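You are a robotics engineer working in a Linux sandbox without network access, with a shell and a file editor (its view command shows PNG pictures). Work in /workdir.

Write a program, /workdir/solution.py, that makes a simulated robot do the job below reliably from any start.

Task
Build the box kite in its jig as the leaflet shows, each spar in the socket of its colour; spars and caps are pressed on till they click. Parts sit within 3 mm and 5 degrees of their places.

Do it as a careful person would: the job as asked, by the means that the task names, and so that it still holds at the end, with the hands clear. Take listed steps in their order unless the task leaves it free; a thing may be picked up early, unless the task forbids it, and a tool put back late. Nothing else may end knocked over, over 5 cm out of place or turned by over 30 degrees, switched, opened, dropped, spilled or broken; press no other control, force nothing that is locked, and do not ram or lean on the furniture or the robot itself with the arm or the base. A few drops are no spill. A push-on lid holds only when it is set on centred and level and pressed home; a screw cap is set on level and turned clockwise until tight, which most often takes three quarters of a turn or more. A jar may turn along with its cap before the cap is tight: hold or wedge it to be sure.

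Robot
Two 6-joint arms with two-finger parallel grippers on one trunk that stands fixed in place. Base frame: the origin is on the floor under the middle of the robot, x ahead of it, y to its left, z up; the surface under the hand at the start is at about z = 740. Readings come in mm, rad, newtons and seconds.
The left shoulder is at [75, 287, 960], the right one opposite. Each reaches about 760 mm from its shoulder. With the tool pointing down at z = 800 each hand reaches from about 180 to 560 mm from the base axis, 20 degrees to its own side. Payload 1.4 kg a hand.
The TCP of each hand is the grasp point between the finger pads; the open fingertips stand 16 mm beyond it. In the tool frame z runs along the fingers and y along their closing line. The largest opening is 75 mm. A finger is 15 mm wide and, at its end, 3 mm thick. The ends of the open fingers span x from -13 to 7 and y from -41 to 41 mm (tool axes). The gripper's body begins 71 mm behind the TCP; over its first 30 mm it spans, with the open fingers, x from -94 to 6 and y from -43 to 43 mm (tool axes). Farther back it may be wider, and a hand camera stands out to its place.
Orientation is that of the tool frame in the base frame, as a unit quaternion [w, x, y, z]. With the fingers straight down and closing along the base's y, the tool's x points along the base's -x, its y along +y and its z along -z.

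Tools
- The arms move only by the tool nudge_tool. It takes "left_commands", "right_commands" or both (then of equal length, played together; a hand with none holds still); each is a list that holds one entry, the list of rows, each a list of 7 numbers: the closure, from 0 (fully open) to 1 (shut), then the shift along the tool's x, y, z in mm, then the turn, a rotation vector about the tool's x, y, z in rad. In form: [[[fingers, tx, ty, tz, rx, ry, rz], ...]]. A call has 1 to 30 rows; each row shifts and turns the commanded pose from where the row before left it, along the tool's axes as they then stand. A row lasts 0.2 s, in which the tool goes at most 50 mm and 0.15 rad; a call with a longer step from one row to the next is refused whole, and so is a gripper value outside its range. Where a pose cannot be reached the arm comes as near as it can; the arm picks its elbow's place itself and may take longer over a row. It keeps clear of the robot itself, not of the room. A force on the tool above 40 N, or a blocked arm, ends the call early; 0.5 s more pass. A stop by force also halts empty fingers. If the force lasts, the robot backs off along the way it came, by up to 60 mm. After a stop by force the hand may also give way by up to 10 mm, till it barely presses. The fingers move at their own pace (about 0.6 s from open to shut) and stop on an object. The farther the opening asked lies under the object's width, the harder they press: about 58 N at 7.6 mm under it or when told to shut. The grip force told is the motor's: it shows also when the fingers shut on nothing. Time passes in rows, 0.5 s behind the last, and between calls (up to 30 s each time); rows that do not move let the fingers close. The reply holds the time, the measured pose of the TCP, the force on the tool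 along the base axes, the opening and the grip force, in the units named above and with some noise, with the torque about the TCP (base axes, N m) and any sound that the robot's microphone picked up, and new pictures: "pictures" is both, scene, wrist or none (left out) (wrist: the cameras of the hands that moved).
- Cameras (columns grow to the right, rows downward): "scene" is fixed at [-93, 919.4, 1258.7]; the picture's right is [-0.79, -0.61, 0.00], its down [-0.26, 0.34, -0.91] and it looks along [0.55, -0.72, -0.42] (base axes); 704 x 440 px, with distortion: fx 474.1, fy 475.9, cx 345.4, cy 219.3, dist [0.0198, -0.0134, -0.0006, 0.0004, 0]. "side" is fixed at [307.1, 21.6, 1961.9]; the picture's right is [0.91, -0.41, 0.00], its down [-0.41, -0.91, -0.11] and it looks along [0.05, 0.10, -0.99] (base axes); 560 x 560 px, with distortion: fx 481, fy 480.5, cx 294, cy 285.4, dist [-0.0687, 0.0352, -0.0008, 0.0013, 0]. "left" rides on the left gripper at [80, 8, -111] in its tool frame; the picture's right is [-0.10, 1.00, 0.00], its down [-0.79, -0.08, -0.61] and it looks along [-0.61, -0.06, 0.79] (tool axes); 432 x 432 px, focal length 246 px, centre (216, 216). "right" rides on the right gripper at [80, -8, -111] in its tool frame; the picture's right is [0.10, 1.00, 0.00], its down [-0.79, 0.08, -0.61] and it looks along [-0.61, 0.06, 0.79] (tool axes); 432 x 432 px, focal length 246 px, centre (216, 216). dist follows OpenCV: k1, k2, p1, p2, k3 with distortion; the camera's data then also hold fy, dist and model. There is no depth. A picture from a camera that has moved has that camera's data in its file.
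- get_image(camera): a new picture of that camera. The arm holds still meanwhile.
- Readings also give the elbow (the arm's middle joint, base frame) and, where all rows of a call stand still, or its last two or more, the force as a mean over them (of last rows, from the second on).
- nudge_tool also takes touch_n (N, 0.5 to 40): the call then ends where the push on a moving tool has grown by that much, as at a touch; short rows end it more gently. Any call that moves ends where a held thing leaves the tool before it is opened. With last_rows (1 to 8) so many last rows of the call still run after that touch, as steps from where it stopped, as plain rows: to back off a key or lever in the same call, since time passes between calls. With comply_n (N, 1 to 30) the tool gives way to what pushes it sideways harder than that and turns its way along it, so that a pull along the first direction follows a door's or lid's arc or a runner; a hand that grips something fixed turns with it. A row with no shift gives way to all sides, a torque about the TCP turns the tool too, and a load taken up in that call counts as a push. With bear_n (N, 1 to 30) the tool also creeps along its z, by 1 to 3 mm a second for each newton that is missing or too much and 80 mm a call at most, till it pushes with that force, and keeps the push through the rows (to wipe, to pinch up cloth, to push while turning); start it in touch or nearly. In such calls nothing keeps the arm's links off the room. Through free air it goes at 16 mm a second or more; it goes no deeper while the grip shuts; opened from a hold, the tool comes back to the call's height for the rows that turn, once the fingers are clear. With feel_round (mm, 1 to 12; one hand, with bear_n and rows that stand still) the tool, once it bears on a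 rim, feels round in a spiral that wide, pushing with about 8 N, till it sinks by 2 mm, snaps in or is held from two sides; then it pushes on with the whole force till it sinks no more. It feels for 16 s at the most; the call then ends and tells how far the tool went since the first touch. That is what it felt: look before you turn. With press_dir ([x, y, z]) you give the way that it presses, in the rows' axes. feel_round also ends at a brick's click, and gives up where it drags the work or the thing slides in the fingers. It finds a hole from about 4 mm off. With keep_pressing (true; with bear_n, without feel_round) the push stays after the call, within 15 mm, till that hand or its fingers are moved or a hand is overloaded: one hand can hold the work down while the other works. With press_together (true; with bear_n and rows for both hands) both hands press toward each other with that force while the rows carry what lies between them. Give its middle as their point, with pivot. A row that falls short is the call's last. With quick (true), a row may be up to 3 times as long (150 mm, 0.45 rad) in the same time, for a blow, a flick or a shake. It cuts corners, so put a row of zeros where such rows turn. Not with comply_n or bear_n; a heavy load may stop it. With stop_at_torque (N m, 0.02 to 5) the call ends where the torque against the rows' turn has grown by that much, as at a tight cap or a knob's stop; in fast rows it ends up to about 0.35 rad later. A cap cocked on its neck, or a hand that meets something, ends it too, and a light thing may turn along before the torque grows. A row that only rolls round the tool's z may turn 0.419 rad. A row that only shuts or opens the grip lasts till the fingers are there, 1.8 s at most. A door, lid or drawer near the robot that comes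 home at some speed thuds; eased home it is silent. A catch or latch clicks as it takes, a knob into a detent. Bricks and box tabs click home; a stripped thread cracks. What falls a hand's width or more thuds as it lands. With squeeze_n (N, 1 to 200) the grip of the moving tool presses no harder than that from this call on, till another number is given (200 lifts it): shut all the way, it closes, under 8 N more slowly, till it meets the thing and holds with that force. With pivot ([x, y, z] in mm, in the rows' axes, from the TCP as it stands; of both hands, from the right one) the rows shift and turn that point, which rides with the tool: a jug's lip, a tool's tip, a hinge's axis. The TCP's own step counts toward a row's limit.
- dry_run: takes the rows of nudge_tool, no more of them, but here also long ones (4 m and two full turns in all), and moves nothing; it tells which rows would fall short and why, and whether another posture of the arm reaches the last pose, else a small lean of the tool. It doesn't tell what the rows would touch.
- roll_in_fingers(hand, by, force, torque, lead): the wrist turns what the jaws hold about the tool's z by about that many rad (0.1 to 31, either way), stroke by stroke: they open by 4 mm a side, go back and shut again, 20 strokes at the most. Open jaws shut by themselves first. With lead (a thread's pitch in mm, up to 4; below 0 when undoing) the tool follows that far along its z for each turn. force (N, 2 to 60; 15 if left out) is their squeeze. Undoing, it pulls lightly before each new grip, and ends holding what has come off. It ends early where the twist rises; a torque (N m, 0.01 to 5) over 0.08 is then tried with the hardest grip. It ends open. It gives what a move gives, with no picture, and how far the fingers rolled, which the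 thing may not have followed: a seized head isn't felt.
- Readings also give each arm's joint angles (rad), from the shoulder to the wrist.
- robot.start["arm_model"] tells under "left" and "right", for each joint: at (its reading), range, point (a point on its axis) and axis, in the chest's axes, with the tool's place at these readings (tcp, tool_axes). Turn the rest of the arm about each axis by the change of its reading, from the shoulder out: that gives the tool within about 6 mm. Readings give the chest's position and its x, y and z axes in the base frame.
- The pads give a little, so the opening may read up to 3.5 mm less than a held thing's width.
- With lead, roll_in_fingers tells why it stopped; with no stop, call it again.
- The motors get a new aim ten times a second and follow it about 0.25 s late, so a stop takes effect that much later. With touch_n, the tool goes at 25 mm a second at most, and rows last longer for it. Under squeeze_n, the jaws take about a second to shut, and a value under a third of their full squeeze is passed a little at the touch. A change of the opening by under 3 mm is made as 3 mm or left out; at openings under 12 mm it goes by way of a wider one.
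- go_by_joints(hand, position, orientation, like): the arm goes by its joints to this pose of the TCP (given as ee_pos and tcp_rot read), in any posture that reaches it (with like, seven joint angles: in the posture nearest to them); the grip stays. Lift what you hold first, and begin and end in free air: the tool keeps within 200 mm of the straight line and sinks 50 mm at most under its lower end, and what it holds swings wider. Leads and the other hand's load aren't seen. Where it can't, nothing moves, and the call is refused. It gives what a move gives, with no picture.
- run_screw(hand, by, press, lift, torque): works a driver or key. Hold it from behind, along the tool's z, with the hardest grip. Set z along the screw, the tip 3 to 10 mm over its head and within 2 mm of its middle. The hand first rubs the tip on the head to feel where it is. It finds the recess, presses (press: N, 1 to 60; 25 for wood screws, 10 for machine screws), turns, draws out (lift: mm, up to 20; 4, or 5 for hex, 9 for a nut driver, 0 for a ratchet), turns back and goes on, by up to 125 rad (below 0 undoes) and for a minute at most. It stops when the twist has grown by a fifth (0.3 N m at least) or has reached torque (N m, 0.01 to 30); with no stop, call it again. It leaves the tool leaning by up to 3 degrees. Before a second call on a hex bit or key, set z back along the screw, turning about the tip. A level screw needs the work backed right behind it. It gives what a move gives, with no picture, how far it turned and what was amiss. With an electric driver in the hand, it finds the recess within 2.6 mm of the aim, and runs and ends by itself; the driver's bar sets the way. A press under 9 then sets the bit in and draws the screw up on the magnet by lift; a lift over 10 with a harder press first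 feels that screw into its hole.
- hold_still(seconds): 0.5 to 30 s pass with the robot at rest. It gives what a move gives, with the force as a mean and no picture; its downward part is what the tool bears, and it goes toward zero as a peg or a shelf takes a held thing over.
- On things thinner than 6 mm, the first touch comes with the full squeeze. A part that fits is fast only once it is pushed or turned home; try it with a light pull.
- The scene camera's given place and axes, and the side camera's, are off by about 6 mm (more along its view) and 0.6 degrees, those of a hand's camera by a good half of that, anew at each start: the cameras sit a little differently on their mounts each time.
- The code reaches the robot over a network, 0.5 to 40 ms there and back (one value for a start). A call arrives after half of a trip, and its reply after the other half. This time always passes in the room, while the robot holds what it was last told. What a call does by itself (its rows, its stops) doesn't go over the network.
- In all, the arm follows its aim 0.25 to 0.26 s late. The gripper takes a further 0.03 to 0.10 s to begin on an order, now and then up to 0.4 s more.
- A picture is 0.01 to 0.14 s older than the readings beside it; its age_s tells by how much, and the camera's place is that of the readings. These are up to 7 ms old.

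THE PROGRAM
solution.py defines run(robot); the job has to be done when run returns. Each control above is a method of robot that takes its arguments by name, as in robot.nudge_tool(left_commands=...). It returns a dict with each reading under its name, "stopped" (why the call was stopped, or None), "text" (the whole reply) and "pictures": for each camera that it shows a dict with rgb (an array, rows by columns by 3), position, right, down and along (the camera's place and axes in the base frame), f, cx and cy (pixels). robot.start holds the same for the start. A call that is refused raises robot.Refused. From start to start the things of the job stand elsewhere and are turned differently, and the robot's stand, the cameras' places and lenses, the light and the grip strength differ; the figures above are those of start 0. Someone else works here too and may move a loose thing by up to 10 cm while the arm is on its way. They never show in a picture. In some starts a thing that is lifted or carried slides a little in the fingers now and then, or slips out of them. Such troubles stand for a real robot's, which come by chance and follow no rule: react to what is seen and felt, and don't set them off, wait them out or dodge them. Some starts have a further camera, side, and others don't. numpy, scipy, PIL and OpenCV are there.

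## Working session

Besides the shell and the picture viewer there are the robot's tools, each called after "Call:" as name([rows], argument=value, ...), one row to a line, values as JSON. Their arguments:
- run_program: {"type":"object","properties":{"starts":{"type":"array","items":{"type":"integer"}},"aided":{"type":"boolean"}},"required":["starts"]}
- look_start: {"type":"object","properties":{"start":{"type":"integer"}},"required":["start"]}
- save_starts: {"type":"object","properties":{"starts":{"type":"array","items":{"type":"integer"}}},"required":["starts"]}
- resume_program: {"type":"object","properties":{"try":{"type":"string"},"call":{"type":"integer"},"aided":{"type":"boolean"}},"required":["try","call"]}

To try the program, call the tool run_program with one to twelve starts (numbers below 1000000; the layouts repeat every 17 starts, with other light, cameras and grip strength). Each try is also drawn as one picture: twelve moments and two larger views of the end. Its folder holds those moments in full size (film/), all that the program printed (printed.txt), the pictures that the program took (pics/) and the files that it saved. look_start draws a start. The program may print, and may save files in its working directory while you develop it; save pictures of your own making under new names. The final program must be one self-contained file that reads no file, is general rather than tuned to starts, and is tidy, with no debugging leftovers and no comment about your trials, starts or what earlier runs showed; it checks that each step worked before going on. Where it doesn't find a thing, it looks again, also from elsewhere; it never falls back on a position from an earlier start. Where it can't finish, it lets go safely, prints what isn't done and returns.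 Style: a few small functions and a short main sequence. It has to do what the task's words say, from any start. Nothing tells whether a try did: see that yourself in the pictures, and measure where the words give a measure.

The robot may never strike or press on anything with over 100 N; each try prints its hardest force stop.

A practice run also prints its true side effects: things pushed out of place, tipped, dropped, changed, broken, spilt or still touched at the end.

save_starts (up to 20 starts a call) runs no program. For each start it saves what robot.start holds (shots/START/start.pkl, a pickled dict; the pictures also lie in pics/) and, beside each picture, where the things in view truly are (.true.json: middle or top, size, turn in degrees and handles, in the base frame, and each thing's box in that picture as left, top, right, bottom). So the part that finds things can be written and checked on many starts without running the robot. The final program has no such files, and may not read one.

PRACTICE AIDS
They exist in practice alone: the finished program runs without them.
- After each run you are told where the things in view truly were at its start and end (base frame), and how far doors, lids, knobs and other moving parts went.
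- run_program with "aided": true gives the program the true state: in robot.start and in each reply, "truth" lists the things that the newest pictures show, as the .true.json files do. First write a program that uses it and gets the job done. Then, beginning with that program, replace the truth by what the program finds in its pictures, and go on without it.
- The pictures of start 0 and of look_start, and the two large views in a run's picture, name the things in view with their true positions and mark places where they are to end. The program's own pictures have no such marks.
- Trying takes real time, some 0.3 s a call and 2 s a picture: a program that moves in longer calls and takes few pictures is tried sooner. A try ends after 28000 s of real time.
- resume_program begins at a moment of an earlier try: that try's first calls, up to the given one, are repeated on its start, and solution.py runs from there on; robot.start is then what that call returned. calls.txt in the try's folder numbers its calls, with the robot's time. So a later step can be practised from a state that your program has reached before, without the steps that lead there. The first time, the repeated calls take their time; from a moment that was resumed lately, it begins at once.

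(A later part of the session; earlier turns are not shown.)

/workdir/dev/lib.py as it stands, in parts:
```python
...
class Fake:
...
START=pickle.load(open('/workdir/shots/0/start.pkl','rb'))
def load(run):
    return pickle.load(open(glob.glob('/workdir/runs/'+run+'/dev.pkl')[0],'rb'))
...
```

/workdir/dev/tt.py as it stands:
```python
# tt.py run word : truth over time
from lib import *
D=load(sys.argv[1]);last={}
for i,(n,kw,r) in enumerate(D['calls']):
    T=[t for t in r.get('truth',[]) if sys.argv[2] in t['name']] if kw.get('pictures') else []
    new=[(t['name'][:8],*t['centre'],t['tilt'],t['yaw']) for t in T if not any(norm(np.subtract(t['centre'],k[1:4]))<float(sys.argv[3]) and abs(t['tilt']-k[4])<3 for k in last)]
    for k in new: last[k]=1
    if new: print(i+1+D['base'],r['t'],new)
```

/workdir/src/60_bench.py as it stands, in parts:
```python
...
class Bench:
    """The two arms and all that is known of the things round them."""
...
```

Call:
run_program(starts=[4,7,9,10,11,12,13,14,15,16,20,23], aided=true)

```text
start 4: the program ran to its end; ended at 2075 s after 710 calls; force stops 0; side effects: none; picture: runs/029_start4/film.png
truly, at the start (base frame, mm): spacer tube middle [398.0, -130.0, 778.0], turned -93.0 degrees; spacer tube middle [396.0, -174.0, 778.0], turned -93.0 degrees; spacer tube middle [394.0, -218.0, 778.0], turned -93.0 degrees; spacer tube middle [392.0, -262.0, 778.0], turned -93.0 degrees; red sail cell middle [344.0, 283.0, 777.0], turned -85.0 degrees; yellow sail cell middle [557.0, 235.0, 777.0], turned -173.0 degrees; head cross middle [431.0, 486.0, 748.0], turned 101.0 degrees; red long spar middle [549.0, -140.0, 876.0], turned -107.0 degrees; end cap middle [274.0, -180.0, 749.0], turned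 147.0 degrees; yellow long spar middle [522.0, -224.0, 876.0], turned -107.0 degrees; end cap middle [658.0, -205.0, 749.0], turned 77.0 degrees; green long spar middle [562.0, -98.0, 876.0], turned -107.0 degrees; end cap middle [337.0, 12.0, 748.0], turned 158.0 degrees; blue long spar middle [535.0, -182.0, 876.0], turned -107.0 degrees; end cap middle [761.0, -49.0, 749.0], turned 115.0 degrees; green rung middle [376.0, -456.0, 782.0], turned -90.0 degrees
truly, at the end (base frame, mm): spacer tube middle [536.0, 129.0, 875.0], turned -158.0 degrees; spacer tube middle [534.0, 0.0, 875.0], turned 32.0 degrees; spacer tube middle [406.0, 130.0, 875.0], turned -128.0 degrees; spacer tube middle [405.0, 1.0, 875.0], turned -84.0 degrees; red sail cell middle [470.0, 65.0, 807.0], turned -1.0 degrees; yellow sail cell middle [471.0, 65.0, 942.0], turned 179.0 degrees; head cross middle [471.0, 65.0, 988.0], turned 0.0 degrees; red long spar middle [406.0, 130.0, 881.0], turned -83.0 degrees; end cap middle [535.0, 0.0, 1008.0], turned -131.0 degrees; yellow long spar middle [405.0, 1.0, 881.0], turned -105.0 degrees; end cap middle [536.0, 130.0, 1008.0], turned 120.0 degrees; green long spar middle [535.0, 0.0, 881.0], turned -103.0 degrees; end cap middle [406.0, 130.0, 1008.0], turned -142.0 degrees; blue long spar middle [536.0, 130.0, 881.0], turned -82.0 degrees; end cap middle [761.0, -49.0, 749.0], turned 115.0 degrees; foot cross middle [470.0, 65.0, 759.0], turned -90.0 degrees
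EXC ne 1450, in persist
    if step(bench, *details):
       ~~~~^^^^^^^^^^^^^^^^^
  File "solution.py", line 1428, in build_in
    assert False, 'no plan'  # dev
           ^^^^^
AssertionError: no plan

  [290] heard: thud
 unseated ['cap']

start 7: the program ran to its end; ended at 2012 s after 693 calls; force stops 0; side effects: none; picture: runs/029_start7/film.png
truly, at the start (base frame, mm): spacer tube middle [476.0, -40.0, 778.0], turned -91.0 degrees; spacer tube middle [475.0, -84.0, 778.0], turned -91.0 degrees; spacer tube middle [475.0, -128.0, 778.0], turned -91.0 degrees; spacer tube middle [474.0, -172.0, 778.0], turned -91.0 degrees; red sail cell middle [417.0, 293.0, 777.0], turned -74.0 degrees; yellow sail cell middle [640.0, 375.0, 777.0], turned -33.0 degrees; head cross middle [406.0, 495.0, 748.0], turned -94.0 degrees; red long spar middle [578.0, -120.0, 876.0], turned -82.0 degrees; end cap middle [340.0, 41.0, 749.0], turned 108.0 degrees; yellow long spar middle [591.0, -207.0, 876.0], turned -82.0 degrees; end cap middle [732.0, -13.0, 748.0], turned -148.0 degrees; green long spar middle [572.0, -76.0, 876.0], turned -82.0 degrees; end cap middle [391.0, 80.0, 749.0], turned 104.0 degrees; blue long spar middle [585.0, -164.0, 876.0], turned -82.0 degrees; end cap middle [351.0, -247.0, 749.0], turned -73.0 degrees; red rung middle [426.0, -448.0, 782.0], turned -90.0 degrees
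truly, at the end (base frame, mm): spacer tube middle [456.0, 51.0, 875.0], turned -70.0 degrees; spacer tube middle [585.0, 50.0, 875.0], turned -49.0 degrees; spacer tube middle [456.0, 180.0, 875.0], turned -168.0 degrees; spacer tube middle [585.0, 179.0, 875.0], turned -152.0 degrees; red sail cell middle [520.0, 115.0, 807.0], turned 0.0 degrees; yellow sail cell middle [521.0, 115.0, 942.0], turned -90.0 degrees; head cross middle [521.0, 115.0, 988.0], turned 180.0 degrees; red long spar middle [456.0, 180.0, 881.0], turned -51.0 degrees; end cap middle [456.0, 180.0, 1008.0], turned -156.0 degrees; yellow long spar middle [455.0, 50.0, 881.0], turned -94.0 degrees; end cap middle [732.0, -13.0, 748.0], turned -148.0 degrees; green long spar middle [585.0, 50.0, 881.0], turned -122.0 degrees; end cap middle [455.0, 50.0, 1008.0], turned -110.0 degrees; blue long spar middle [586.0, 180.0, 881.0], turned -62.0 degrees; end cap middle [585.0, 50.0, 1008.0], turned -129.0 degrees; foot cross middle [520.0, 115.0, 759.0], turned -90.0 degrees
EXC ne 1450, in persist
    if step(bench, *details):
       ~~~~^^^^^^^^^^^^^^^^^
  File "solution.py", line 1428, in build_in
    assert False, 'no plan'  # dev
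           ^^^^^
AssertionError: no plan

  [293] heard: thud
 unseated ['cap']

start 9: the program ran to its end; ended at 2595 s after 905 calls; force stops 0; side effects: bk cap0 is still touched; picture: runs/029_start9/film.png
truly, at the start (base frame, mm): spacer tube middle [352.0, -128.0, 778.0], turned -95.0 degrees; spacer tube middle [348.0, -172.0, 778.0], turned -95.0 degrees; spacer tube middle [344.0, -215.0, 778.0], turned -95.0 degrees; spacer tube middle [340.0, -259.0, 778.0], turned -95.0 degrees; red sail cell middle [318.0, 265.0, 777.0], turned -90.0 degrees; yellow sail cell middle [528.0, 235.0, 777.0], turned 99.0 degrees; head cross middle [499.0, 410.0, 748.0], turned -92.0 degrees; red long spar middle [496.0, -233.0, 876.0], turned -97.0 degrees; end cap middle [577.0, -112.0, 749.0], turned 157.0 degrees; yellow long spar middle [486.0, -320.0, 876.0], turned -97.0 degrees; end cap middle [592.0, -368.0, 749.0], turned -154.0 degrees; green long spar middle [502.0, -189.0, 876.0], turned -97.0 degrees; end cap middle [406.0, -265.0, 748.0], turned -25.0 degrees; blue long spar middle [491.0, -276.0, 876.0], turned -97.0 degrees; end cap middle [318.0, -343.0, 748.0], turned -161.0 degrees; green rung middle [326.0, -506.0, 782.0], turned -90.0 degrees
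truly, at the end (base frame, mm): spacer tube middle [484.0, 80.0, 875.0], turned -144.0 degrees; spacer tube middle [354.0, 79.0, 875.0], turned -135.0 degrees; spacer tube middle [355.0, -51.0, 875.0], turned -55.0 degrees; spacer tube middle [485.0, -49.0, 875.0], turned -81.0 degrees; red sail cell middle [419.0, 15.0, 807.0], turned 0.0 degrees; yellow sail cell middle [420.0, 14.0, 942.0], turned 90.0 degrees; head cross middle [420.0, 14.0, 988.0], turned -180.0 degrees; red long spar middle [354.0, 79.0, 881.0], turned -77.0 degrees; end cap middle [356.0, -51.0, 1037.0], turned 41.0 degrees; yellow long spar middle [355.0, -51.0, 881.0], turned -100.0 degrees; end cap middle [354.0, 79.0, 1008.0], turned 178.0 degrees; green long spar middle [485.0, -50.0, 881.0], turned -80.0 degrees; end cap middle [484.0, 80.0, 1008.0], turned 176.0 degrees; blue long spar middle [484.0, 80.0, 881.0], turned -56.0 degrees; end cap middle [485.0, -50.0, 1008.0], turned -125.0 degrees; foot cross middle [420.0, 15.0, 759.0], turned -90.0 degrees
EXC (bench, build_in, *step)
    ~~~~~~~^^^^^^^^^^^^^^^^^^^^^^^^
  File "solution.py", line 1454, in persist
    raise Trouble('too many tries have failed')
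<run_path>.Trouble: too many tries have failed

  [273] heard: thud
trouble: the tube is no longer in its place
trouble: the tube is no longer in its place
trouble: the left arm was stopped
trouble: the cap is not in the hand
trouble: the cap does not go on
trouble: there is no place to lay the cap
trouble: there is no place to lay the cap
trouble: there is no place to lay the cap
 unseated ['cap']

start 10: the program ran to its end; ended at 3435 s after 1231 calls; force stops 0; side effects: bk cap2 on the floor; picture: runs/029_start10/film.png
truly, at the start (base frame, mm): spacer tube middle [489.0, -136.0, 778.0], turned -95.0 degrees; spacer tube middle [485.0, -180.0, 778.0], turned -95.0 degrees; spacer tube middle [481.0, -224.0, 778.0], turned -95.0 degrees; spacer tube middle [477.0, -268.0, 778.0], turned -95.0 degrees; red sail cell middle [435.0, 268.0, 777.0], turned -68.0 degrees; yellow sail cell middle [649.0, 253.0, 777.0], turned 108.0 degrees; head cross middle [457.0, 465.0, 748.0], turned -97.0 degrees; red long spar middle [646.0, -110.0, 876.0], turned -72.0 degrees; end cap middle [404.0, -169.0, 756.0], turned 175.0 degrees; yellow long spar middle [673.0, -194.0, 876.0], turned -72.0 degrees; end cap middle [379.0, 1.0, 749.0], turned 89.0 degrees; green long spar middle [632.0, -68.0, 876.0], turned -72.0 degrees; end cap middle [722.0, -280.0, 749.0], turned 115.0 degrees; blue long spar middle [660.0, -152.0, 876.0], turned -72.0 degrees; end cap middle [348.0, -191.0, 749.0], turned -105.0 degrees; red rung middle [426.0, -498.0, 782.0], turned -90.0 degrees
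truly, at the end (base frame, mm): spacer tube middle [585.0, 129.0, 875.0], turned -122.0 degrees; spacer tube middle [585.0, 1.0, 875.0], turned 16.0 degrees; spacer tube middle [455.0, 130.0, 875.0], turned -17.0 degrees; spacer tube middle [455.0, 0.0, 875.0], turned -25.0 degrees; red sail cell middle [520.0, 65.0, 807.0], turned 0.0 degrees; yellow sail cell middle [521.0, 64.0, 942.0], turned 90.0 degrees; head cross middle [520.0, 64.0, 988.0], turned -180.0 degrees; red long spar middle [455.0, 130.0, 881.0], turned -64.0 degrees; end cap middle [585.0, 0.0, 1008.0], turned -94.0 degrees; yellow long spar middle [455.0, 0.0, 881.0], turned -81.0 degrees; end cap middle [455.0, 130.0, 1008.0], turned 177.0 degrees; green long spar middle [585.0, 0.0, 881.0], turned -74.0 degrees; end cap middle [437.0, -27.0, 8.0], turned -56.0 degrees; blue long spar middle [585.0, 130.0, 881.0], turned -67.0 degrees; end cap middle [171.0, -67.0, 54.0], turned 129.0 degrees; foot cross middle [520.0, 65.0, 759.0], turned -90.0 degrees
EXC (bench, build_in, *step)
    ~~~~~~~^^^^^^^^^^^^^^^^^^^^^^^^
  File "solution.py", line 1454, in persist
    raise Trouble('too many tries have failed')
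<run_path>.Trouble: too many tries have failed

  [639] heard: thud
trouble: the cap is no longer in its place
  [1088] heard: thud
 unseated ['cap', 'cap']

start 11: the program ran to its end; ended at 2417 s after 858 calls; force stops 0; side effects: none; picture: runs/029_start11/film.png
truly, at the start (base frame, mm): spacer tube middle [480.0, -136.0, 778.0], turned -75.0 degrees; spacer tube middle [492.0, -178.0, 778.0], turned -75.0 degrees; spacer tube middle [503.0, -221.0, 778.0], turned -75.0 degrees; spacer tube middle [514.0, -263.0, 778.0], turned -75.0 degrees; red sail cell middle [398.0, 277.0, 777.0], turned -88.0 degrees; yellow sail cell middle [592.0, 271.0, 777.0], turned -179.0 degrees; head cross middle [421.0, 466.0, 748.0], turned 54.0 degrees; red long spar middle [652.0, -142.0, 876.0], turned -95.0 degrees; end cap middle [460.0, -219.0, 756.0], turned 104.0 degrees; yellow long spar middle [644.0, -229.0, 876.0], turned -95.0 degrees; end cap middle [482.0, -351.0, 748.0], turned -175.0 degrees; green long spar middle [656.0, -98.0, 876.0], turned -95.0 degrees; end cap middle [323.0, 31.0, 748.0], turned 166.0 degrees; blue long spar middle [648.0, -185.0, 876.0], turned -95.0 degrees; end cap middle [312.0, -92.0, 748.0], turned 160.0 degrees; green rung middle [376.0, -456.0, 782.0], turned -90.0 degrees
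truly, at the end (base frame, mm): spacer tube middle [536.0, 129.0, 875.0], turned -151.0 degrees; spacer tube middle [535.0, 0.0, 875.0], turned 16.0 degrees; spacer tube middle [406.0, 130.0, 875.0], turned -125.0 degrees; spacer tube middle [405.0, 1.0, 875.0], turned -39.0 degrees; red sail cell middle [470.0, 65.0, 807.0], turned 0.0 degrees; yellow sail cell middle [470.0, 65.0, 942.0], turned 180.0 degrees; head cross middle [471.0, 65.0, 988.0], turned 0.0 degrees; red long spar middle [406.0, 131.0, 881.0], turned -96.0 degrees; end cap middle [406.0, 131.0, 1008.0], turned -159.0 degrees; yellow long spar middle [405.0, 1.0, 881.0], turned -128.0 degrees; end cap middle [405.0, 1.0, 1008.0], turned -119.0 degrees; green long spar middle [535.0, 0.0, 881.0], turned -99.0 degrees; end cap middle [536.0, 130.0, 1008.0], turned 111.0 degrees; blue long spar middle [536.0, 130.0, 881.0], turned -61.0 degrees; end cap middle [535.0, 0.0, 1008.0], turned -155.0 degrees; red rung middle [376.0, -498.0, 782.0], turned -90.0 degrees
  [326] heard: thud
trouble: the left arm was stopped
trouble: the cap does not go on
 unseated []

start 12: the program ran to its end; ended at 2080 s after 699 calls; force stops 0; side effects: none; picture: runs/029_start12/film.png
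truly, at the start (base frame, mm): spacer tube middle [453.0, -50.0, 778.0], turned -98.0 degrees; spacer tube middle [446.0, -94.0, 778.0], turned -98.0 degrees; spacer tube middle [440.0, -138.0, 778.0], turned -98.0 degrees; spacer tube middle [433.0, -181.0, 778.0], turned -98.0 degrees; red sail cell middle [363.0, 315.0, 777.0], turned -7.0 degrees; yellow sail cell middle [565.0, 315.0, 777.0], turned -89.0 degrees; head cross middle [526.0, 505.0, 748.0], turned -104.0 degrees; red long spar middle [568.0, -75.0, 876.0], turned -82.0 degrees; end cap middle [275.0, 160.0, 749.0], turned -65.0 degrees; yellow long spar middle [580.0, -162.0, 876.0], turned -82.0 degrees; end cap middle [326.0, 200.0, 748.0], turned 171.0 degrees; green long spar middle [561.0, -31.0, 876.0], turned -82.0 degrees; end cap middle [316.0, 27.0, 748.0], turned -102.0 degrees; blue long spar middle [574.0, -118.0, 876.0], turned -82.0 degrees; end cap middle [311.0, -109.0, 749.0], turned 128.0 degrees; red rung middle [376.0, -448.0, 782.0], turned -90.0 degrees
truly, at the end (base frame, mm): spacer tube middle [535.0, 179.0, 875.0], turned -149.0 degrees; spacer tube middle [535.0, 50.0, 875.0], turned 4.0 degrees; spacer tube middle [406.0, 179.0, 875.0], turned -150.0 degrees; spacer tube middle [406.0, 50.0, 875.0], turned -91.0 degrees; red sail cell middle [470.0, 114.0, 807.0], turned 0.0 degrees; yellow sail cell middle [470.0, 115.0, 942.0], turned -90.0 degrees; head cross middle [471.0, 115.0, 988.0], turned 180.0 degrees; red long spar middle [405.0, 180.0, 881.0], turned -48.0 degrees; end cap middle [405.0, 50.0, 1008.0], turned -169.0 degrees; yellow long spar middle [405.0, 50.0, 881.0], turned -93.0 degrees; end cap middle [535.0, 179.0, 1008.0], turned 126.0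 degrees; green long spar middle [535.0, 49.0, 881.0], turned -86.0 degrees; end cap middle [405.0, 180.0, 1008.0], turned -160.0 degrees; blue long spar middle [535.0, 179.0, 881.0], turned -43.0 degrees; end cap middle [535.0, 49.0, 1008.0], turned -130.0 degrees; red rung middle [376.0, -448.0, 782.0], turned -90.0 degrees
  [284] heard: thud
trouble: the left arm was stopped
 unseated []

start 13: the program ran to its end; ended at 1976 s after 673 calls; force stops 0; side effects: none; picture: runs/029_start13/film.png
truly, at the start (base frame, mm): spacer tube middle [394.0, -117.0, 778.0], turned -88.0 degrees; spacer tube middle [395.0, -161.0, 778.0], turned -88.0 degrees; spacer tube middle [397.0, -205.0, 778.0], turned -88.0 degrees; spacer tube middle [398.0, -249.0, 778.0], turned -88.0 degrees; red sail cell middle [360.0, 259.0, 777.0], turned -80.0 degrees; yellow sail cell middle [581.0, 262.0, 777.0], turned 104.0 degrees; head cross middle [438.0, 458.0, 748.0], turned -19.0 degrees; red long spar middle [518.0, -127.0, 876.0], turned -91.0 degrees; end cap middle [324.0, -41.0, 749.0], turned 97.0 degrees; yellow long spar middle [516.0, -215.0, 876.0], turned -91.0 degrees; end cap middle [718.0, -133.0, 748.0], turned 170.0 degrees; green long spar middle [519.0, -83.0, 876.0], turned -91.0 degrees; end cap middle [600.0, -61.0, 749.0], turned -128.0 degrees; blue long spar middle [517.0, -171.0, 876.0], turned -91.0 degrees; end cap middle [289.0, -275.0, 748.0], turned -6.0 degrees; parts board middle [368.0, -183.0, 752.0], turned -88.0 degrees
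truly, at the end (base frame, mm): spacer tube middle [534.0, 129.0, 875.0], turned -122.0 degrees; spacer tube middle [534.0, 0.0, 875.0], turned 41.0 degrees; spacer tube middle [405.0, 130.0, 875.0], turned -139.0 degrees; spacer tube middle [405.0, 0.0, 875.0], turned -52.0 degrees; red sail cell middle [469.0, 64.0, 807.0], turned 0.0 degrees; yellow sail cell middle [470.0, 64.0, 942.0], turned 90.0 degrees; head cross middle [470.0, 64.0, 988.0], turned -90.0 degrees; red long spar middle [405.0, 130.0, 881.0], turned -61.0 degrees; end cap middle [534.0, -1.0, 1008.0], turned -97.0 degrees; yellow long spar middle [404.0, 0.0, 881.0], turned -78.0 degrees; end cap middle [718.0, -133.0, 748.0], turned 170.0 degrees; green long spar middle [534.0, -1.0, 881.0], turned -60.0 degrees; end cap middle [405.0, 130.0, 1008.0], turned -78.0 degrees; blue long spar middle [535.0, 129.0, 881.0], turned -94.0 degrees; end cap middle [535.0, 129.0, 1008.0], turned 40.0 degrees; spar stand middle [513.0, -149.0, 768.0], turned -91.0 degrees
EXC ne 1450, in persist
    if step(bench, *details):
       ~~~~^^^^^^^^^^^^^^^^^
  File "solution.py", line 1428, in build_in
    assert False, 'no plan'  # dev
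           ^^^^^
AssertionError: no plan

 unseated ['cap']

start 14: the program ran to its end; ended at 616 s after 204 calls; force stops 0; side effects: bk red is still touched; picture: runs/029_start14/film.png
truly, at the start (base frame, mm): spacer tube middle [469.0, -39.0, 778.0], turned -89.0 degrees; spacer tube middle [469.0, -83.0, 778.0], turned -89.0 degrees; spacer tube middle [470.0, -127.0, 778.0], turned -89.0 degrees; spacer tube middle [470.0, -171.0, 778.0], turned -89.0 degrees; red sail cell middle [420.0, 318.0, 777.0], turned 29.0 degrees; yellow sail cell middle [615.0, 320.0, 777.0], turned -99.0 degrees; head cross middle [482.0, 521.0, 748.0], turned -93.0 degrees; red long spar middle [660.0, -98.0, 876.0], turned -94.0 degrees; end cap middle [683.0, 187.0, 749.0], turned -54.0 degrees; yellow long spar middle [653.0, -186.0, 876.0], turned -94.0 degrees; end cap middle [574.0, -26.0, 748.0], turned -87.0 degrees; green long spar middle [663.0, -54.0, 876.0], turned -94.0 degrees; end cap middle [458.0, -243.0, 749.0], turned -28.0 degrees; blue long spar middle [656.0, -142.0, 876.0], turned -94.0 degrees; end cap middle [342.0, -131.0, 748.0], turned -169.0 degrees; red rung middle [426.0, -448.0, 782.0], turned -90.0 degrees
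truly, at the end (base frame, mm): spacer tube middle [469.0, -39.0, 778.0], turned -89.0 degrees; spacer tube middle [469.0, -83.0, 778.0], turned -89.0 degrees; spacer tube middle [470.0, -127.0, 778.0], turned -89.0 degrees; spacer tube middle [470.0, -171.0, 778.0], turned -89.0 degrees; red sail cell middle [420.0, 318.0, 777.0], turned 29.0 degrees; yellow sail cell middle [615.0, 320.0, 777.0], turned -99.0 degrees; head cross middle [482.0, 521.0, 748.0], turned -93.0 degrees; red long spar middle [421.0, 175.0, 917.0], turned -97.0 degrees; end cap middle [683.0, 187.0, 749.0], turned -54.0 degrees; yellow long spar middle [628.0, -191.0, 876.0], turned -98.0 degrees; end cap middle [574.0, -26.0, 748.0], turned -87.0 degrees; green long spar middle [584.0, 49.0, 881.0], turned -101.0 degrees; end cap middle [458.0, -243.0, 749.0], turned -28.0 degrees; blue long spar middle [585.0, 179.0, 881.0], turned -56.0 degrees; end cap middle [342.0, -131.0, 748.0], turned -169.0 degrees; foot cross middle [520.0, 114.0, 759.0], turned -90.0 degrees
EXC (bench, build_in, *step)
    ~~~~~~~^^^^^^^^^^^^^^^^^^^^^^^^
  File "solution.py", line 1454, in persist
    raise Trouble('too many tries have failed')
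<run_path>.Trouble: too many tries have failed

trouble: the red spar does not go on
trouble: there is no place to lay the red spar
trouble: there is no place to lay the red spar
trouble: there is no place to lay the red spar
trouble: there is no place to lay the red spar
trouble: there is no place to lay the red spar
trouble: there is no place to lay the red spar
trouble: there is no place to lay the red spar
trouble: there is no place to lay the red spar
trouble: there is no place to lay the red spar
trouble: there is no place to lay the red spar
trouble: there is no place to lay the red spar
 unseated ['red spar', 'yellow spar', 'red cell', 'yellow cell', 'cross', 'tube', 'tube', 'tube', 'tube', 'cap', 'cap', 'cap', 'cap']

start 15: the program ran to its end; ended at 1347 s after 452 calls; force stops 0; side effects: none; picture: runs/029_start15/film.png
truly, at the start (base frame, mm): spacer tube middle [421.0, -114.0, 778.0], turned -86.0 degrees; spacer tube middle [424.0, -158.0, 778.0], turned -86.0 degrees; spacer tube middle [427.0, -202.0, 778.0], turned -86.0 degrees; spacer tube middle [430.0, -246.0, 778.0], turned -86.0 degrees; red sail cell middle [386.0, 284.0, 777.0], turned -84.0 degrees; yellow sail cell middle [636.0, 52.0, 777.0], turned 87.0 degrees; head cross middle [602.0, 278.0, 748.0], turned 27.0 degrees; red long spar middle [543.0, -135.0, 876.0], turned -71.0 degrees; end cap middle [285.0, -40.0, 748.0], turned 137.0 degrees; yellow long spar middle [571.0, -219.0, 876.0], turned -71.0 degrees; end cap middle [357.0, -8.0, 749.0], turned 112.0 degrees; green long spar middle [529.0, -94.0, 876.0], turned -71.0 degrees; end cap middle [329.0, 86.0, 749.0], turned 99.0 degrees; blue long spar middle [557.0, -177.0, 876.0], turned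 -71.0 degrees; end cap middle [301.0, -196.0, 748.0], turned -128.0 degrees; parts board middle [398.0, -182.0, 752.0], turned -86.0 degrees
truly, at the end (base frame, mm): spacer tube middle [535.0, 131.0, 875.0], turned -170.0 degrees; spacer tube middle [535.0, 1.0, 875.0], turned 1.0 degrees; spacer tube middle [406.0, 130.0, 875.0], turned -127.0 degrees; spacer tube middle [406.0, 0.0, 875.0], turned -33.0 degrees; red sail cell middle [469.0, 66.0, 807.0], turned 0.0 degrees; yellow sail cell middle [636.0, 52.0, 777.0], turned 87.0 degrees; head cross middle [602.0, 278.0, 748.0], turned 27.0 degrees; red long spar middle [405.0, 131.0, 881.0], turned -21.0 degrees; end cap middle [285.0, -40.0, 748.0], turned 137.0 degrees; yellow long spar middle [405.0, 1.0, 881.0], turned -81.0 degrees; end cap middle [357.0, -8.0, 749.0], turned 112.0 degrees; green long spar middle [535.0, 1.0, 881.0], turned -51.0 degrees; end cap middle [329.0, 86.0, 749.0], turned 99.0 degrees; blue long spar middle [535.0, 131.0, 881.0], turned -58.0 degrees; end cap middle [301.0, -196.0, 748.0], turned -128.0 degrees; foot cross middle [470.0, 66.0, 759.0], turned -90.0 degrees
EXC ne 1450, in persist
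    if step(bench, *details):
       ~~~~^^^^^^^^^^^^^^^^^
  File "solution.py", line 1428, in build_in
    assert False, 'no plan'  # dev
           ^^^^^
AssertionError: no plan

  [293] heard: thud
 unseated ['yellow cell', 'cross', 'cap', 'cap', 'cap', 'cap']

start 16: the program ran to its end; ended at 2355 s after 848 calls; force stops 0; side effects: none; picture: runs/029_start16/film.png
truly, at the start (base frame, mm): spacer tube middle [414.0, -149.0, 778.0], turned -87.0 degrees; spacer tube middle [416.0, -193.0, 778.0], turned -87.0 degrees; spacer tube middle [418.0, -237.0, 778.0], turned -87.0 degrees; spacer tube middle [420.0, -281.0, 778.0], turned -87.0 degrees; red sail cell middle [316.0, 356.0, 777.0], turned 96.0 degrees; yellow sail cell middle [510.0, 259.0, 777.0], turned -88.0 degrees; head cross middle [500.0, 462.0, 748.0], turned 109.0 degrees; red long spar middle [609.0, -136.0, 876.0], turned -121.0 degrees; end cap middle [309.0, 176.0, 749.0], turned 56.0 degrees; yellow long spar middle [563.0, -212.0, 876.0], turned -121.0 degrees; end cap middle [307.0, -34.0, 749.0], turned 143.0 degrees; green long spar middle [632.0, -99.0, 876.0], turned -121.0 degrees; end cap middle [240.0, 26.0, 748.0], turned -124.0 degrees; blue long spar middle [586.0, -174.0, 876.0], turned -121.0 degrees; end cap middle [297.0, -82.0, 748.0], turned -105.0 degrees; green rung middle [326.0, -456.0, 782.0], turned -90.0 degrees
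truly, at the end (base frame, mm): spacer tube middle [484.0, 130.0, 875.0], turned -174.0 degrees; spacer tube middle [486.0, 1.0, 875.0], turned 33.0 degrees; spacer tube middle [355.0, 130.0, 875.0], turned 173.0 degrees; spacer tube middle [356.0, 1.0, 875.0], turned -6.0 degrees; red sail cell middle [421.0, 65.0, 807.0], turned -180.0 degrees; yellow sail cell middle [421.0, 65.0, 942.0], turned -90.0 degrees; head cross middle [421.0, 65.0, 988.0], turned 0.0 degrees; red long spar middle [355.0, 130.0, 881.0], turned -113.0 degrees; end cap middle [309.0, 176.0, 749.0], turned 56.0 degrees; yellow long spar middle [356.0, 0.0, 881.0], turned -96.0 degrees; end cap middle [307.0, -34.0, 749.0], turned 143.0 degrees; green long spar middle [486.0, 1.0, 881.0], turned -83.0 degrees; end cap middle [240.0, 26.0, 748.0], turned -124.0 degrees; blue long spar middle [485.0, 131.0, 881.0], turned -73.0 degrees; end cap middle [297.0, -82.0, 748.0], turned -105.0 degrees; foot cross middle [420.0, 65.0, 759.0], turned -90.0 degrees
EXC (bench, build_in, *step)
    ~~~~~~~^^^^^^^^^^^^^^^^^^^^^^^^
  File "solution.py", line 1454, in persist
    raise Trouble('too many tries have failed')
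<run_path>.Trouble: too many tries have failed

  [285] heard: thud
trouble: the cap is no longer in its place
trouble: the cap is no longer in its place
trouble: the cap is no longer in its place
trouble: the cap is no longer in its place
trouble: the cap is no longer in its place
trouble: the cap is no longer in its place
trouble: the cap is no longer in its place
trouble: the left arm was stopped
 unseated ['cap', 'cap', 'cap', 'cap']

start 20: the program ran to its end; ended at 860 s after 301 calls; force stops 0; side effects: bk yellow is still touched; picture: runs/029_start20/film.png
truly, at the start (base frame, mm): spacer tube middle [477.0, -102.0, 778.0], turned -103.0 degrees; spacer tube middle [467.0, -144.0, 778.0], turned -103.0 degrees; spacer tube middle [457.0, -187.0, 778.0], turned -103.0 degrees; spacer tube middle [447.0, -230.0, 778.0], turned -103.0 degrees; red sail cell middle [328.0, 279.0, 777.0], turned -94.0 degrees; yellow sail cell middle [511.0, 267.0, 777.0], turned 178.0 degrees; head cross middle [407.0, 457.0, 748.0], turned -174.0 degrees; red long spar middle [608.0, -109.0, 876.0], turned -64.0 degrees; end cap middle [304.0, 131.0, 748.0], turned 52.0 degrees; yellow long spar middle [647.0, -187.0, 876.0], turned -64.0 degrees; end cap middle [301.0, -290.0, 749.0], turned -61.0 degrees; green long spar middle [588.0, -69.0, 876.0], turned -64.0 degrees; end cap middle [218.0, -191.0, 749.0], turned 129.0 degrees; blue long spar middle [627.0, -148.0, 876.0], turned -64.0 degrees; end cap middle [328.0, -250.0, 749.0], turned -81.0 degrees; green rung middle [326.0, -456.0, 782.0], turned -90.0 degrees
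truly, at the end (base frame, mm): spacer tube middle [477.0, -102.0, 778.0], turned -103.0 degrees; spacer tube middle [467.0, -144.0, 778.0], turned -103.0 degrees; spacer tube middle [457.0, -187.0, 778.0], turned -103.0 degrees; spacer tube middle [447.0, -230.0, 778.0], turned -103.0 degrees; red sail cell middle [328.0, 279.0, 777.0], turned -94.0 degrees; yellow sail cell middle [511.0, 267.0, 777.0], turned 178.0 degrees; head cross middle [407.0, 457.0, 748.0], turned -174.0 degrees; red long spar middle [355.0, 131.0, 881.0], turned -64.0 degrees; end cap middle [304.0, 131.0, 748.0], turned 52.0 degrees; yellow long spar middle [344.0, 3.0, 912.0], turned -66.0 degrees; end cap middle [301.0, -290.0, 749.0], turned -61.0 degrees; green long spar middle [485.0, 0.0, 881.0], turned -95.0 degrees; end cap middle [218.0, -191.0, 749.0], turned 129.0 degrees; blue long spar middle [485.0, 130.0, 881.0], turned -50.0 degrees; end cap middle [328.0, -250.0, 749.0], turned -81.0 degrees; spar stand middle [369.0, -36.0, 794.0], turned 135.0 degrees
EXC (bench, build_in, *step)
    ~~~~~~~^^^^^^^^^^^^^^^^^^^^^^^^
  File "solution.py", line 1454, in persist
    raise Trouble('too many tries have failed')
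<run_path>.Trouble: too many tries have failed

trouble: the right arm was stopped
trouble: there is no place to lay the yellow spar
trouble: there is no place to lay the yellow spar
trouble: there is no place to lay the yellow spar
trouble: there is no place to lay the yellow spar
trouble: there is no place to lay the yellow spar
trouble: there is no place to lay the yellow spar
trouble: there is no place to lay the yellow spar
trouble: there is no place to lay the yellow spar
trouble: there is no place to lay the yellow spar
trouble: there is no place to lay the yellow spar
 unseated ['yellow spar', 'red cell', 'yellow cell', 'cross', 'tube', 'tube', 'tube', 'tube', 'cap', 'cap', 'cap', 'cap']

start 23: the program ran to its end; ended at 301 s after 94 calls; force stops 0; side effects: bk cap0 is still touched; picture: runs/029_start23/film.png
truly, at the start (base frame, mm): spacer tube middle [468.0, -54.0, 778.0], turned -90.0 degrees; spacer tube middle [468.0, -98.0, 778.0], turned -90.0 degrees; spacer tube middle [468.0, -142.0, 778.0], turned -90.0 degrees; spacer tube middle [468.0, -186.0, 778.0], turned -90.0 degrees; red sail cell middle [453.0, 324.0, 777.0], turned 90.0 degrees; yellow sail cell middle [635.0, 387.0, 777.0], turned 73.0 degrees; head cross middle [440.0, 505.0, 748.0], turned 96.0 degrees; red long spar middle [644.0, -129.0, 876.0], turned -105.0 degrees; end cap middle [683.0, 168.0, 749.0], turned 26.0 degrees; yellow long spar middle [621.0, -214.0, 876.0], turned -105.0 degrees; end cap middle [531.0, -145.0, 748.0], turned 109.0 degrees; green long spar middle [655.0, -86.0, 876.0], turned -105.0 degrees; end cap middle [522.0, -235.0, 749.0], turned -95.0 degrees; blue long spar middle [632.0, -171.0, 876.0], turned -105.0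 degrees; end cap middle [333.0, 24.0, 749.0], turned -87.0 degrees; parts board middle [440.0, -120.0, 752.0], turned -90.0 degrees
truly, at the end (base frame, mm): spacer tube middle [468.0, -54.0, 778.0], turned -90.0 degrees; spacer tube middle [468.0, -98.0, 778.0], turned -90.0 degrees; spacer tube middle [468.0, -142.0, 778.0], turned -90.0 degrees; spacer tube middle [468.0, -186.0, 778.0], turned -90.0 degrees; red sail cell middle [453.0, 324.0, 777.0], turned 90.0 degrees; yellow sail cell middle [635.0, 387.0, 777.0], turned 73.0 degrees; head cross middle [440.0, 505.0, 748.0], turned 96.0 degrees; red long spar middle [644.0, -129.0, 876.0], turned -105.0 degrees; end cap middle [680.0, 169.0, 765.0], turned 19.0 degrees; yellow long spar middle [621.0, -214.0, 876.0], turned -105.0 degrees; end cap middle [531.0, -145.0, 748.0], turned 109.0 degrees; green long spar middle [655.0, -86.0, 876.0], turned -105.0 degrees; end cap middle [522.0, -235.0, 749.0], turned -95.0 degrees; blue long spar middle [632.0, -171.0, 876.0], turned -105.0 degrees; end cap middle [333.0, 24.0, 749.0], turned -87.0 degrees; foot cross middle [520.0, 115.0, 759.0], turned -90.0 degrees
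EXC sist(bench, clear_the_way)
    ~~~~~~~^^^^^^^^^^^^^^^^^^^^^^
  File "solution.py", line 1454, in persist
    raise Trouble('too many tries have failed')
<run_path>.Trouble: too many tries have failed

trouble: there is no place to lay the cap
trouble: there is no place to lay the cap
trouble: there is no place to lay the cap
trouble: there is no place to lay the cap
trouble: there is no place to lay the cap
trouble: there is no place to lay the cap
trouble: there is no place to lay the cap
trouble: there is no place to lay the cap
trouble: there is no place to lay the cap
trouble: there is no place to lay the cap
trouble: there is no place to lay the cap
trouble: there is no place to lay the cap
trouble: there is no place to lay the cap
trouble: there is no place to lay the cap
 unseated ['red spar', 'blue spar', 'green spar', 'yellow spar', 'red cell', 'yellow cell', 'cross', 'tube', 'tube', 'tube', 'tube', 'cap', 'cap', 'cap', 'cap']
```

```bash
cd /workdir/runs; for s in 14 20; do echo == $s; grep -v "find\|clear\|^cal" 029_start$s/log.txt | cut -c1-250 | grep -v "no place" | head -34 | tail -22; done
```

```text
== 14
  at [-3.1 -0.9 -0.3  0.2 -0.3 -0.2] gap 4.7 [-3.1 -0.8 -0.3  0.3 -0.3 -0.1] lifted 4.7
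  sight 3 grip [ 4.   0.2 -9.8  0.1  0.2 -0.1] 0.94 396 kite [-0.   0.1  0.3 -0.  -0.3  0.1] 0.77 1155 rel [-13.1  -2.2  14.5  -0.6   0.9  -0.3] true ([573.0, 49.0, 912.0], 1, -100.0)
0.8   in [ 6.1  0.5 -2.5]
  push 4 False [ 1.6 -1.3 -1.6] [-2.5, -2.5, 4.5] 4.7
  [156] heard: snap
  push 12 True [ 0.1 -1.6 -7. ] [1.1, 1.5, 13.4] 4.7
  confirm 2 [0.4 0.3 0.5] 0.72 425 ([584.0, 49.0, 881.0], 0, -101.0)
MARK spar 2 call 164 wall 608 cpu 70
red spar right -3.75 [ 658. -110.  877.] [-65.   65.  -17.5] [ -9.  -2. 195.] 60.0
  relook [ 6.   7.7 -1.5] [-0.8 -5.2  0.2] 0.45 369 [ 6.   7.7 -1.6] 0.7 208
  at [ 2.4 -0.4 -1.7  0.2  0.2 -0.1] gap 1.8 [ 2.8 -0.2 -1.7  0.1  0.2 -0.2] lifted 1.8
  sight 3 grip [-0.   2.3  4.4 -0.3 -0.7  0.4] 0.23 413 kite [-0.4  0.  -0.2 -0.1 -0.1 -0. ] 0.81 1100 rel [ 5.8  6.3 16.3  0.8 -0.5 -0. ] true ([421.0, 175.0, 919.0], 2, -97.0)
  sight 3 grip [ 2.6  1.1 -2.9 -0.4 -1.2  0.9] 0.24 330 kite [-0.2  0.3 -0.1 -0.   0.  -0.1] 0.78 1245 rel [-0.2  5.9 17.1  1.4 -1.1 -0.1] true ([421.0, 175.0, 919.0], 2, -97.0)
  sight 3 grip [-2.3  1.2 -2.7 -0.2 -1.2  0.7] 0.23 360 kite [-0.4 -0.3  0.5 -0.  -0.  -0.1] 0.76 1171 rel [ 1.6  5.5 18.8  1.  -0.8  0.3] true ([420.0, 175.0, 917.0], 2, -97.0)
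  sight 3 grip [-1.9  1.3 -4.9 -0.4 -0.2  0.9] 0.35 271 kite [-0.6  0.2 -0.4  0.  -0.  -0. ] 0.78 1230 rel [-3.   4.7 20.8  1.1  0.2  0.1] true ([421.0, 175.0, 917.0], 2, -97.0)
trouble: the red spar does not go on
Traceback (most recent call last):
  File "solution.py", line 1525, in run
    try: _run(Spy(robot))
         ~~~~^^^^^^^^^^^^
  File "solution.py", line 1462, in run
    persist(bench, build_in, *step)
== 20
  at [-1.6 -0.4 -0.3 -0.1 -0.4 -0.1] gap 4.8 [ 0.5 -0.4 -0.8  0.2  0.  -0.1] lifted 4.8
  sight 3 grip [ 2.  -0.5  0.5 -0.3  0.1  0.1] 0.93 341 kite [-0.2  0.7 -0.7 -0.1 -0.1  0.2] 0.83 1055 rel [-1.4  2.  16.8  0.3  0.3 -0. ] true ([485.0, 2.0, 915.0], 0, -96.0)
3.9 0.3   in [-1.1 -0.5 -3. ]
  push 4 False [-2.2  0.5  1. ] [-0.5, -1.0, 1.1] 4.8
  [161] heard: snap
  push 15 True [-4.6  0.7 -5. ] [-1.2, -2.1, 11.4] 4.8
  confirm 2 [-0.3  0.5  0.8] 0.87 364 ([484.0, 0.0, 881.0], 0, -95.0)
MARK spar 2 call 170 wall 633 cpu 73
red spar right -2.8 [ 607. -109.  876.] [-65.   65.  -17.5] [ -8.  -1. 226.] 50.0
  relook [-2.3  0.9  0.8] [-0.5  0.3  0.8] 0.86 347 [-1.8  0.9  1.2] 0.84 171
  at [-2.7  0.7 -1.2  0.2 -0.4  0.1] gap 4.8 [-2.2  0.6 -1.3  0.3 -0.3  0.2] lifted 4.8
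  sight 3 grip [ 0.6 -0.2 -1.1 -0.1 -0.2  0. ] 0.74 416 kite [-0.2  0.4  0.2 -0.2 -0.1 -0.2] 0.89 1150 rel [ 0.7 -1.8 13.8 -0.3  0.1  0.3] true ([356.0, 130.0, 911.0], 0, -64.0)
1.0   in [  0.4   0.3 -15.8]
  [196] heard: snap
  push 9 True [-1.4 -0.7 -2.3] [1.0, 2.1, 6.7] 4.8
  confirm 2 [0.5 0.6 0.9] 0.85 405 ([355.0, 131.0, 881.0], 0, -64.0)
MARK spar 3 call 204 wall 720 cpu 77
yellow spar right -2.56 [ 648. -187.  876.] [-65.  -65.  -17.5] [ -8.   0. 196.] 50.0
  relook [-4.5  2.2  1.3] [-0.9  0.  -0.5] 0.85 326 [-4.   1.9  1.5] 0.84 194
  at [ 0.  -0.  -0.5 -0.  -0.1  0.1] gap 5.0 [ 1.8 -0.5 -1.6 -0.   0.1  0.1] lifted 5.0
  sight 3 grip [ 0.7 -0.9 -0.2  0.3 -0.1 -0.1] 0.72 314 kite [ 0.7  0.5 -0.4 -0.1  0.  -0.1] 0.75 1547 rel [-3.2 -2.6 24.7 -0.2  0.1  0.5] true ([352.0, 0.0, 923.0], 0, -82.0)
1.7 1.8 1.0   in [ 4.  -2.5  5.7]
```

```bash
cd /workdir/dev; cat > g6.py <<'E'
from lib import *
for run in sorted(glob.glob('/workdir/runs/%s_start*'%sys.argv[1])):
    D=load(run.split('/')[-1]);last={};out=[]
    for i,(n,kw,r) in enumerate(D['calls']):
        if not kw.get('pictures'): continue
        for t in r.get('truth',[]):
            if t['name'] in('spar stand','parts board'):
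                p=last.get(t['name'])
                if p and (norm(np.subtract(t['centre'],p['centre']))>2.5 or abs(t['yaw']-p['yaw'])>1.5 or abs(t['tilt']-p['tilt'])>1): out.append('%d %s%s y%d t%d'%(i+1,t['name'][0],np.subtract(t['centre'],p['centre']).astype(int),t['yaw']-p['yaw'],t['tilt']));p=None
                if not p: last[t['name']]=t
    print(run[-8:],'; '.join(out))
E
python g6.py 029; grep -v "find\|clear\|^cal" ../runs/029_start14/log.txt | cut -c1-250 | head -13;  python tt.py 029_start14 "spar" 2.5 | cut -c1-250
```

```text
_start10 512 p[3 1 0] y1 t0
_start11 260 s[-3  0  0] y0 t0; 410 p[-3 -1  0] y0 t0; 569 p[-3  0  0] y0 t0
_start12 208 s[-3  0  0] y0 t0; 315 p[-2  3  0] y-1 t0
_start13 376 p[-2 -3  0] y0 t0; 518 p[-2  5  0] y0 t0
_start14 129 s[-13  -3   0] y-4 t0
_start15 438 p[-1  3  0] y0 t0
_start16 386 p[2 2 0] y0 t0; 564 p[0 3 0] y0 t0
_start20 208 s[-3 -1  0] y1 t0; 219 s[-324  146   26] y48 t3; 224 s[ 0 -7  0] y8 t4; 236 s[-11   0  16] y5 t2; 258 s[ 62 -71 -14] y87 t7; 262 s[2 0 0] y2 t6; 280 s[14 12  0] y31 t11
_start23 
9_start4 169 s[-5  1  0] y-1 t0; 522 p[-3 10  0] y1 t0
9_start7 389 p[-3  1  0] y1 t0; 436 p[-3  3  0] y0 t0
9_start9 428 p[-2  2  0] y-2 t0
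MARK cal2 call 89 wall 386 cpu 53
blue spar right -4.81 [ 655. -154.  876.] [ 65.   65.  -17.5] [ -9.   2. 153.] 70.0
  relook [-0.4 -0.2  1.8] [-0.1  0.4  0.7] 0.81 416 [-0.4 -0.5  1.6] 0.88 205
  at [ 0.6 -0.9 -0.5 -0.   0.1 -0.2] gap 5.0 [ 0.3 -0.4 -0.7  0.2 -0.1  0.2] lifted 5.0
  sight 3 grip [-0.2  1.5 -3.3 -0.1 -0.2  0. ] 0.85 348 kite [-0.1 -0.9  0.6 -0.3  0.  -0.2] 0.72 882 rel [-2.8  2.4 19.4  0.2 -0.3  0.2] true ([581.0, 181.0, 917.0], 0, -59.0)
3.9 1.9 0.6   in [ 0.8  1.7 -1.4]
  [118] heard: snap
  push 4 True [ 0.1  1.3 -2.4] [-4.7, -4.2, 3.5] 4.7
  confirm 2 [ 0.9 -0.4  1.4] 0.77 365 ([585.0, 179.0, 881.0], 0, -56.0)
MARK spar 1 call 126 wall 522 cpu 66
green spar right -4.74 [662. -66. 877.] [ 65.  -65.  -17.5] [ -9.   0. 195.] 60.0
  relook [-5.4 -3.7 -1.6] [-0.1 -1.8 -0.1] 0.45 327 [-5.  -3.7 -1.9] 0.75 185
  at [-3.1 -0.9 -0.3  0.2 -0.3 -0.2] gap 4.7 [-3.1 -0.8 -0.3  0.3 -0.3 -0.1] lifted 4.7
5 12.1 [('red long', 660.0, -98.0, 876.0, 2, -94.0), ('yellow l', 653.0, -186.0, 876.0, 2, -94.0), ('green lo', 663.0, -54.0, 876.0, 2, -94.0), ('blue lon', 656.0, -142.0, 876.0, 2, -94.0)]
62 177.8 [('spar sta', 654.0, -119.0, 768.0, 0, -94.0)]
104 350.4 [('red long', 639.0, -98.0, 876.0, 2, -98.0), ('yellow l', 629.0, -192.0, 876.0, 2, -99.0), ('green lo', 650.0, -58.0, 876.0, 0, -98.0), ('blue lon', 581.0, 181.0, 917.0, 0, -60.0)]
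124 400.0 [('blue lon', 585.0, 179.0, 881.0, 0, -56.0)]
129 416.5 [('spar sta', 641.0, -122.0, 768.0, 0, -98.0)]
140 444.7 [('green lo', 574.0, 49.0, 912.0, 1, -100.0)]
161 493.6 [('green lo', 584.0, 49.0, 881.0, 0, -101.0)]
176 540.0 [('red long', 421.0, 175.0, 919.0, 2, -96.0)]
```

```bash
cd /workdir/dev; cat > sup.py <<'E'
# distribution of supports by stage and kind
from lib import *
import collections
S=collections.defaultdict(list);names=[p.kind for p in Bench(Fake(START)).parts]
for run in sorted(g for a in sys.argv[1:] for g in glob.glob('/workdir/runs/%s_start*'%a)):
    D=load(run.split('/')[-1])
    for f in D['fits']:
        for d,o in zip(f['doubts'],f['out']):
            k=names[d[0]] if isinstance(d[0],int) else d[0].split()[-1]
            if f['who'] in('approach','sight_load','confirm') or (f['who']=='refine' and f['reach']==13):
                if k=='kite': k='kite/'+names[f['doubts'][0][0]]
                S[f['who'],k].append((o[1],run.split('start')[1],f['bench']['call']))
for k in sorted(S):
    v=sorted(S[k]);print(k,len(v),'med %.2f'%v[len(v)//2][0],' '.join('%.2f@%s:%d'%x for x in v[:7]))
E
python sup.py 029
```

```text
('approach', 'cap') 45 med 0.78 0.08@10:821 0.29@16:679 0.34@16:728 0.34@16:631 0.38@16:580 0.39@16:775 0.40@16:826
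('approach', 'cell') 17 med 0.62 0.51@11:304 0.52@16:261 0.54@9:251 0.56@13:267 0.56@15:272 0.57@4:263 0.60@12:258
('approach', 'cross') 9 med 0.80 0.78@11:586 0.79@11:531 0.79@9:583 0.80@16:496 0.80@10:554 0.81@4:486 0.81@7:509
('approach', 'spar') 43 med 0.83 0.70@14:168 0.74@15:140 0.75@14:132 0.77@7:227 0.79@16:96 0.79@9:172 0.80@16:135
('approach', 'tube') 39 med 0.71 0.21@9:287 0.42@9:339 0.49@4:380 0.50@9:477 0.54@16:343 0.57@15:429 0.60@15:343
('confirm', 'cap') 22 med 0.84 0.76@11:645 0.78@12:697 0.78@7:693 0.79@12:658 0.79@11:680 0.80@13:558 0.81@9:782
('confirm', 'cell') 17 med 0.68 0.59@11:526 0.60@9:281 0.61@16:293 0.65@9:578 0.66@16:489 0.66@4:298 0.66@15:301
('confirm', 'cross') 8 med 0.74 0.56@9:614 0.66@16:525 0.71@4:517 0.71@11:610 0.74@13:513 0.76@10:583 0.80@7:541
('confirm', 'spar') 41 med 0.82 0.69@9:166 0.71@16:219 0.71@15:265 0.72@14:164 0.73@12:202 0.74@15:225 0.76@9:245
('confirm', 'tube') 36 med 0.81 0.47@11:453 0.57@12:435 0.66@11:374 0.67@12:471 0.70@9:470 0.70@15:335 0.73@13:414
('refine', 'cap') 52 med 0.81 0.05@10:821 0.27@13:614 0.39@9:847 0.54@16:679 0.56@16:775 0.58@9:841 0.59@9:857
('refine', 'cell') 17 med 0.71 0.59@16:261 0.60@11:498 0.62@9:251 0.64@12:258 0.64@11:304 0.69@15:272 0.69@4:263
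('refine', 'cross') 9 med 0.81 0.77@7:509 0.78@11:586 0.79@13:487 0.79@11:531 0.81@9:583 0.83@16:496 0.85@10:554
('refine', 'spar') 43 med 0.82 0.45@14:168 0.45@14:132 0.68@9:172 0.74@7:150 0.77@7:227 0.77@15:96 0.77@7:92
('refine', 'tube') 39 med 0.76 0.56@4:380 0.61@15:429 0.63@15:385 0.65@16:343 0.66@12:301 0.68@9:477 0.69@9:443
('sight_load', 'cap') 31 med 0.72 0.22@9:895 0.31@9:887 0.32@9:902 0.47@9:870 0.53@11:734 0.57@11:710 0.57@11:698
('sight_load', 'cell') 17 med 0.66 0.54@11:512 0.60@13:281 0.60@7:489 0.60@11:318 0.61@16:274 0.64@10:355 0.64@12:274
('sight_load', 'cross') 8 med 0.69 0.59@16:510 0.59@11:598 0.61@13:501 0.62@7:524 0.69@10:567 0.70@9:598 0.71@4:499
('sight_load', 'kite/cap') 31 med 0.56 0.49@11:629 0.50@11:786 0.50@9:633 0.50@7:561 0.51@12:605 0.51@11:664 0.51@10:603
('sight_load', 'kite/cell') 17 med 0.65 0.57@7:489 0.58@11:318 0.59@12:493 0.60@9:562 0.62@7:281 0.62@11:512 0.62@13:281
('sight_load', 'kite/cross') 8 med 0.58 0.47@7:524 0.55@12:527 0.56@11:598 0.58@16:510 0.58@13:501 0.59@9:598 0.61@10:567
('sight_load', 'kite/spar') 54 med 0.78 0.64@20:109 0.68@16:108 0.68@11:274 0.69@11:188 0.71@11:233 0.72@14:109 0.72@10:175
('sight_load', 'kite/tube') 36 med 0.66 0.57@11:396 0.57@11:356 0.58@16:318 0.60@9:457 0.61@10:490 0.62@7:324 0.62@9:525
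('sight_load', 'spar') 54 med 0.84 0.23@14:197 0.23@14:183 0.24@14:191 0.35@14:203 0.48@20:285 0.61@4:234 0.64@12:187
('sight_load', 'tube') 36 med 0.80 0.62@7:324 0.63@13:432 0.64@15:440 0.65@16:404 0.67@12:421 0.68@16:358 0.69@11:434
```

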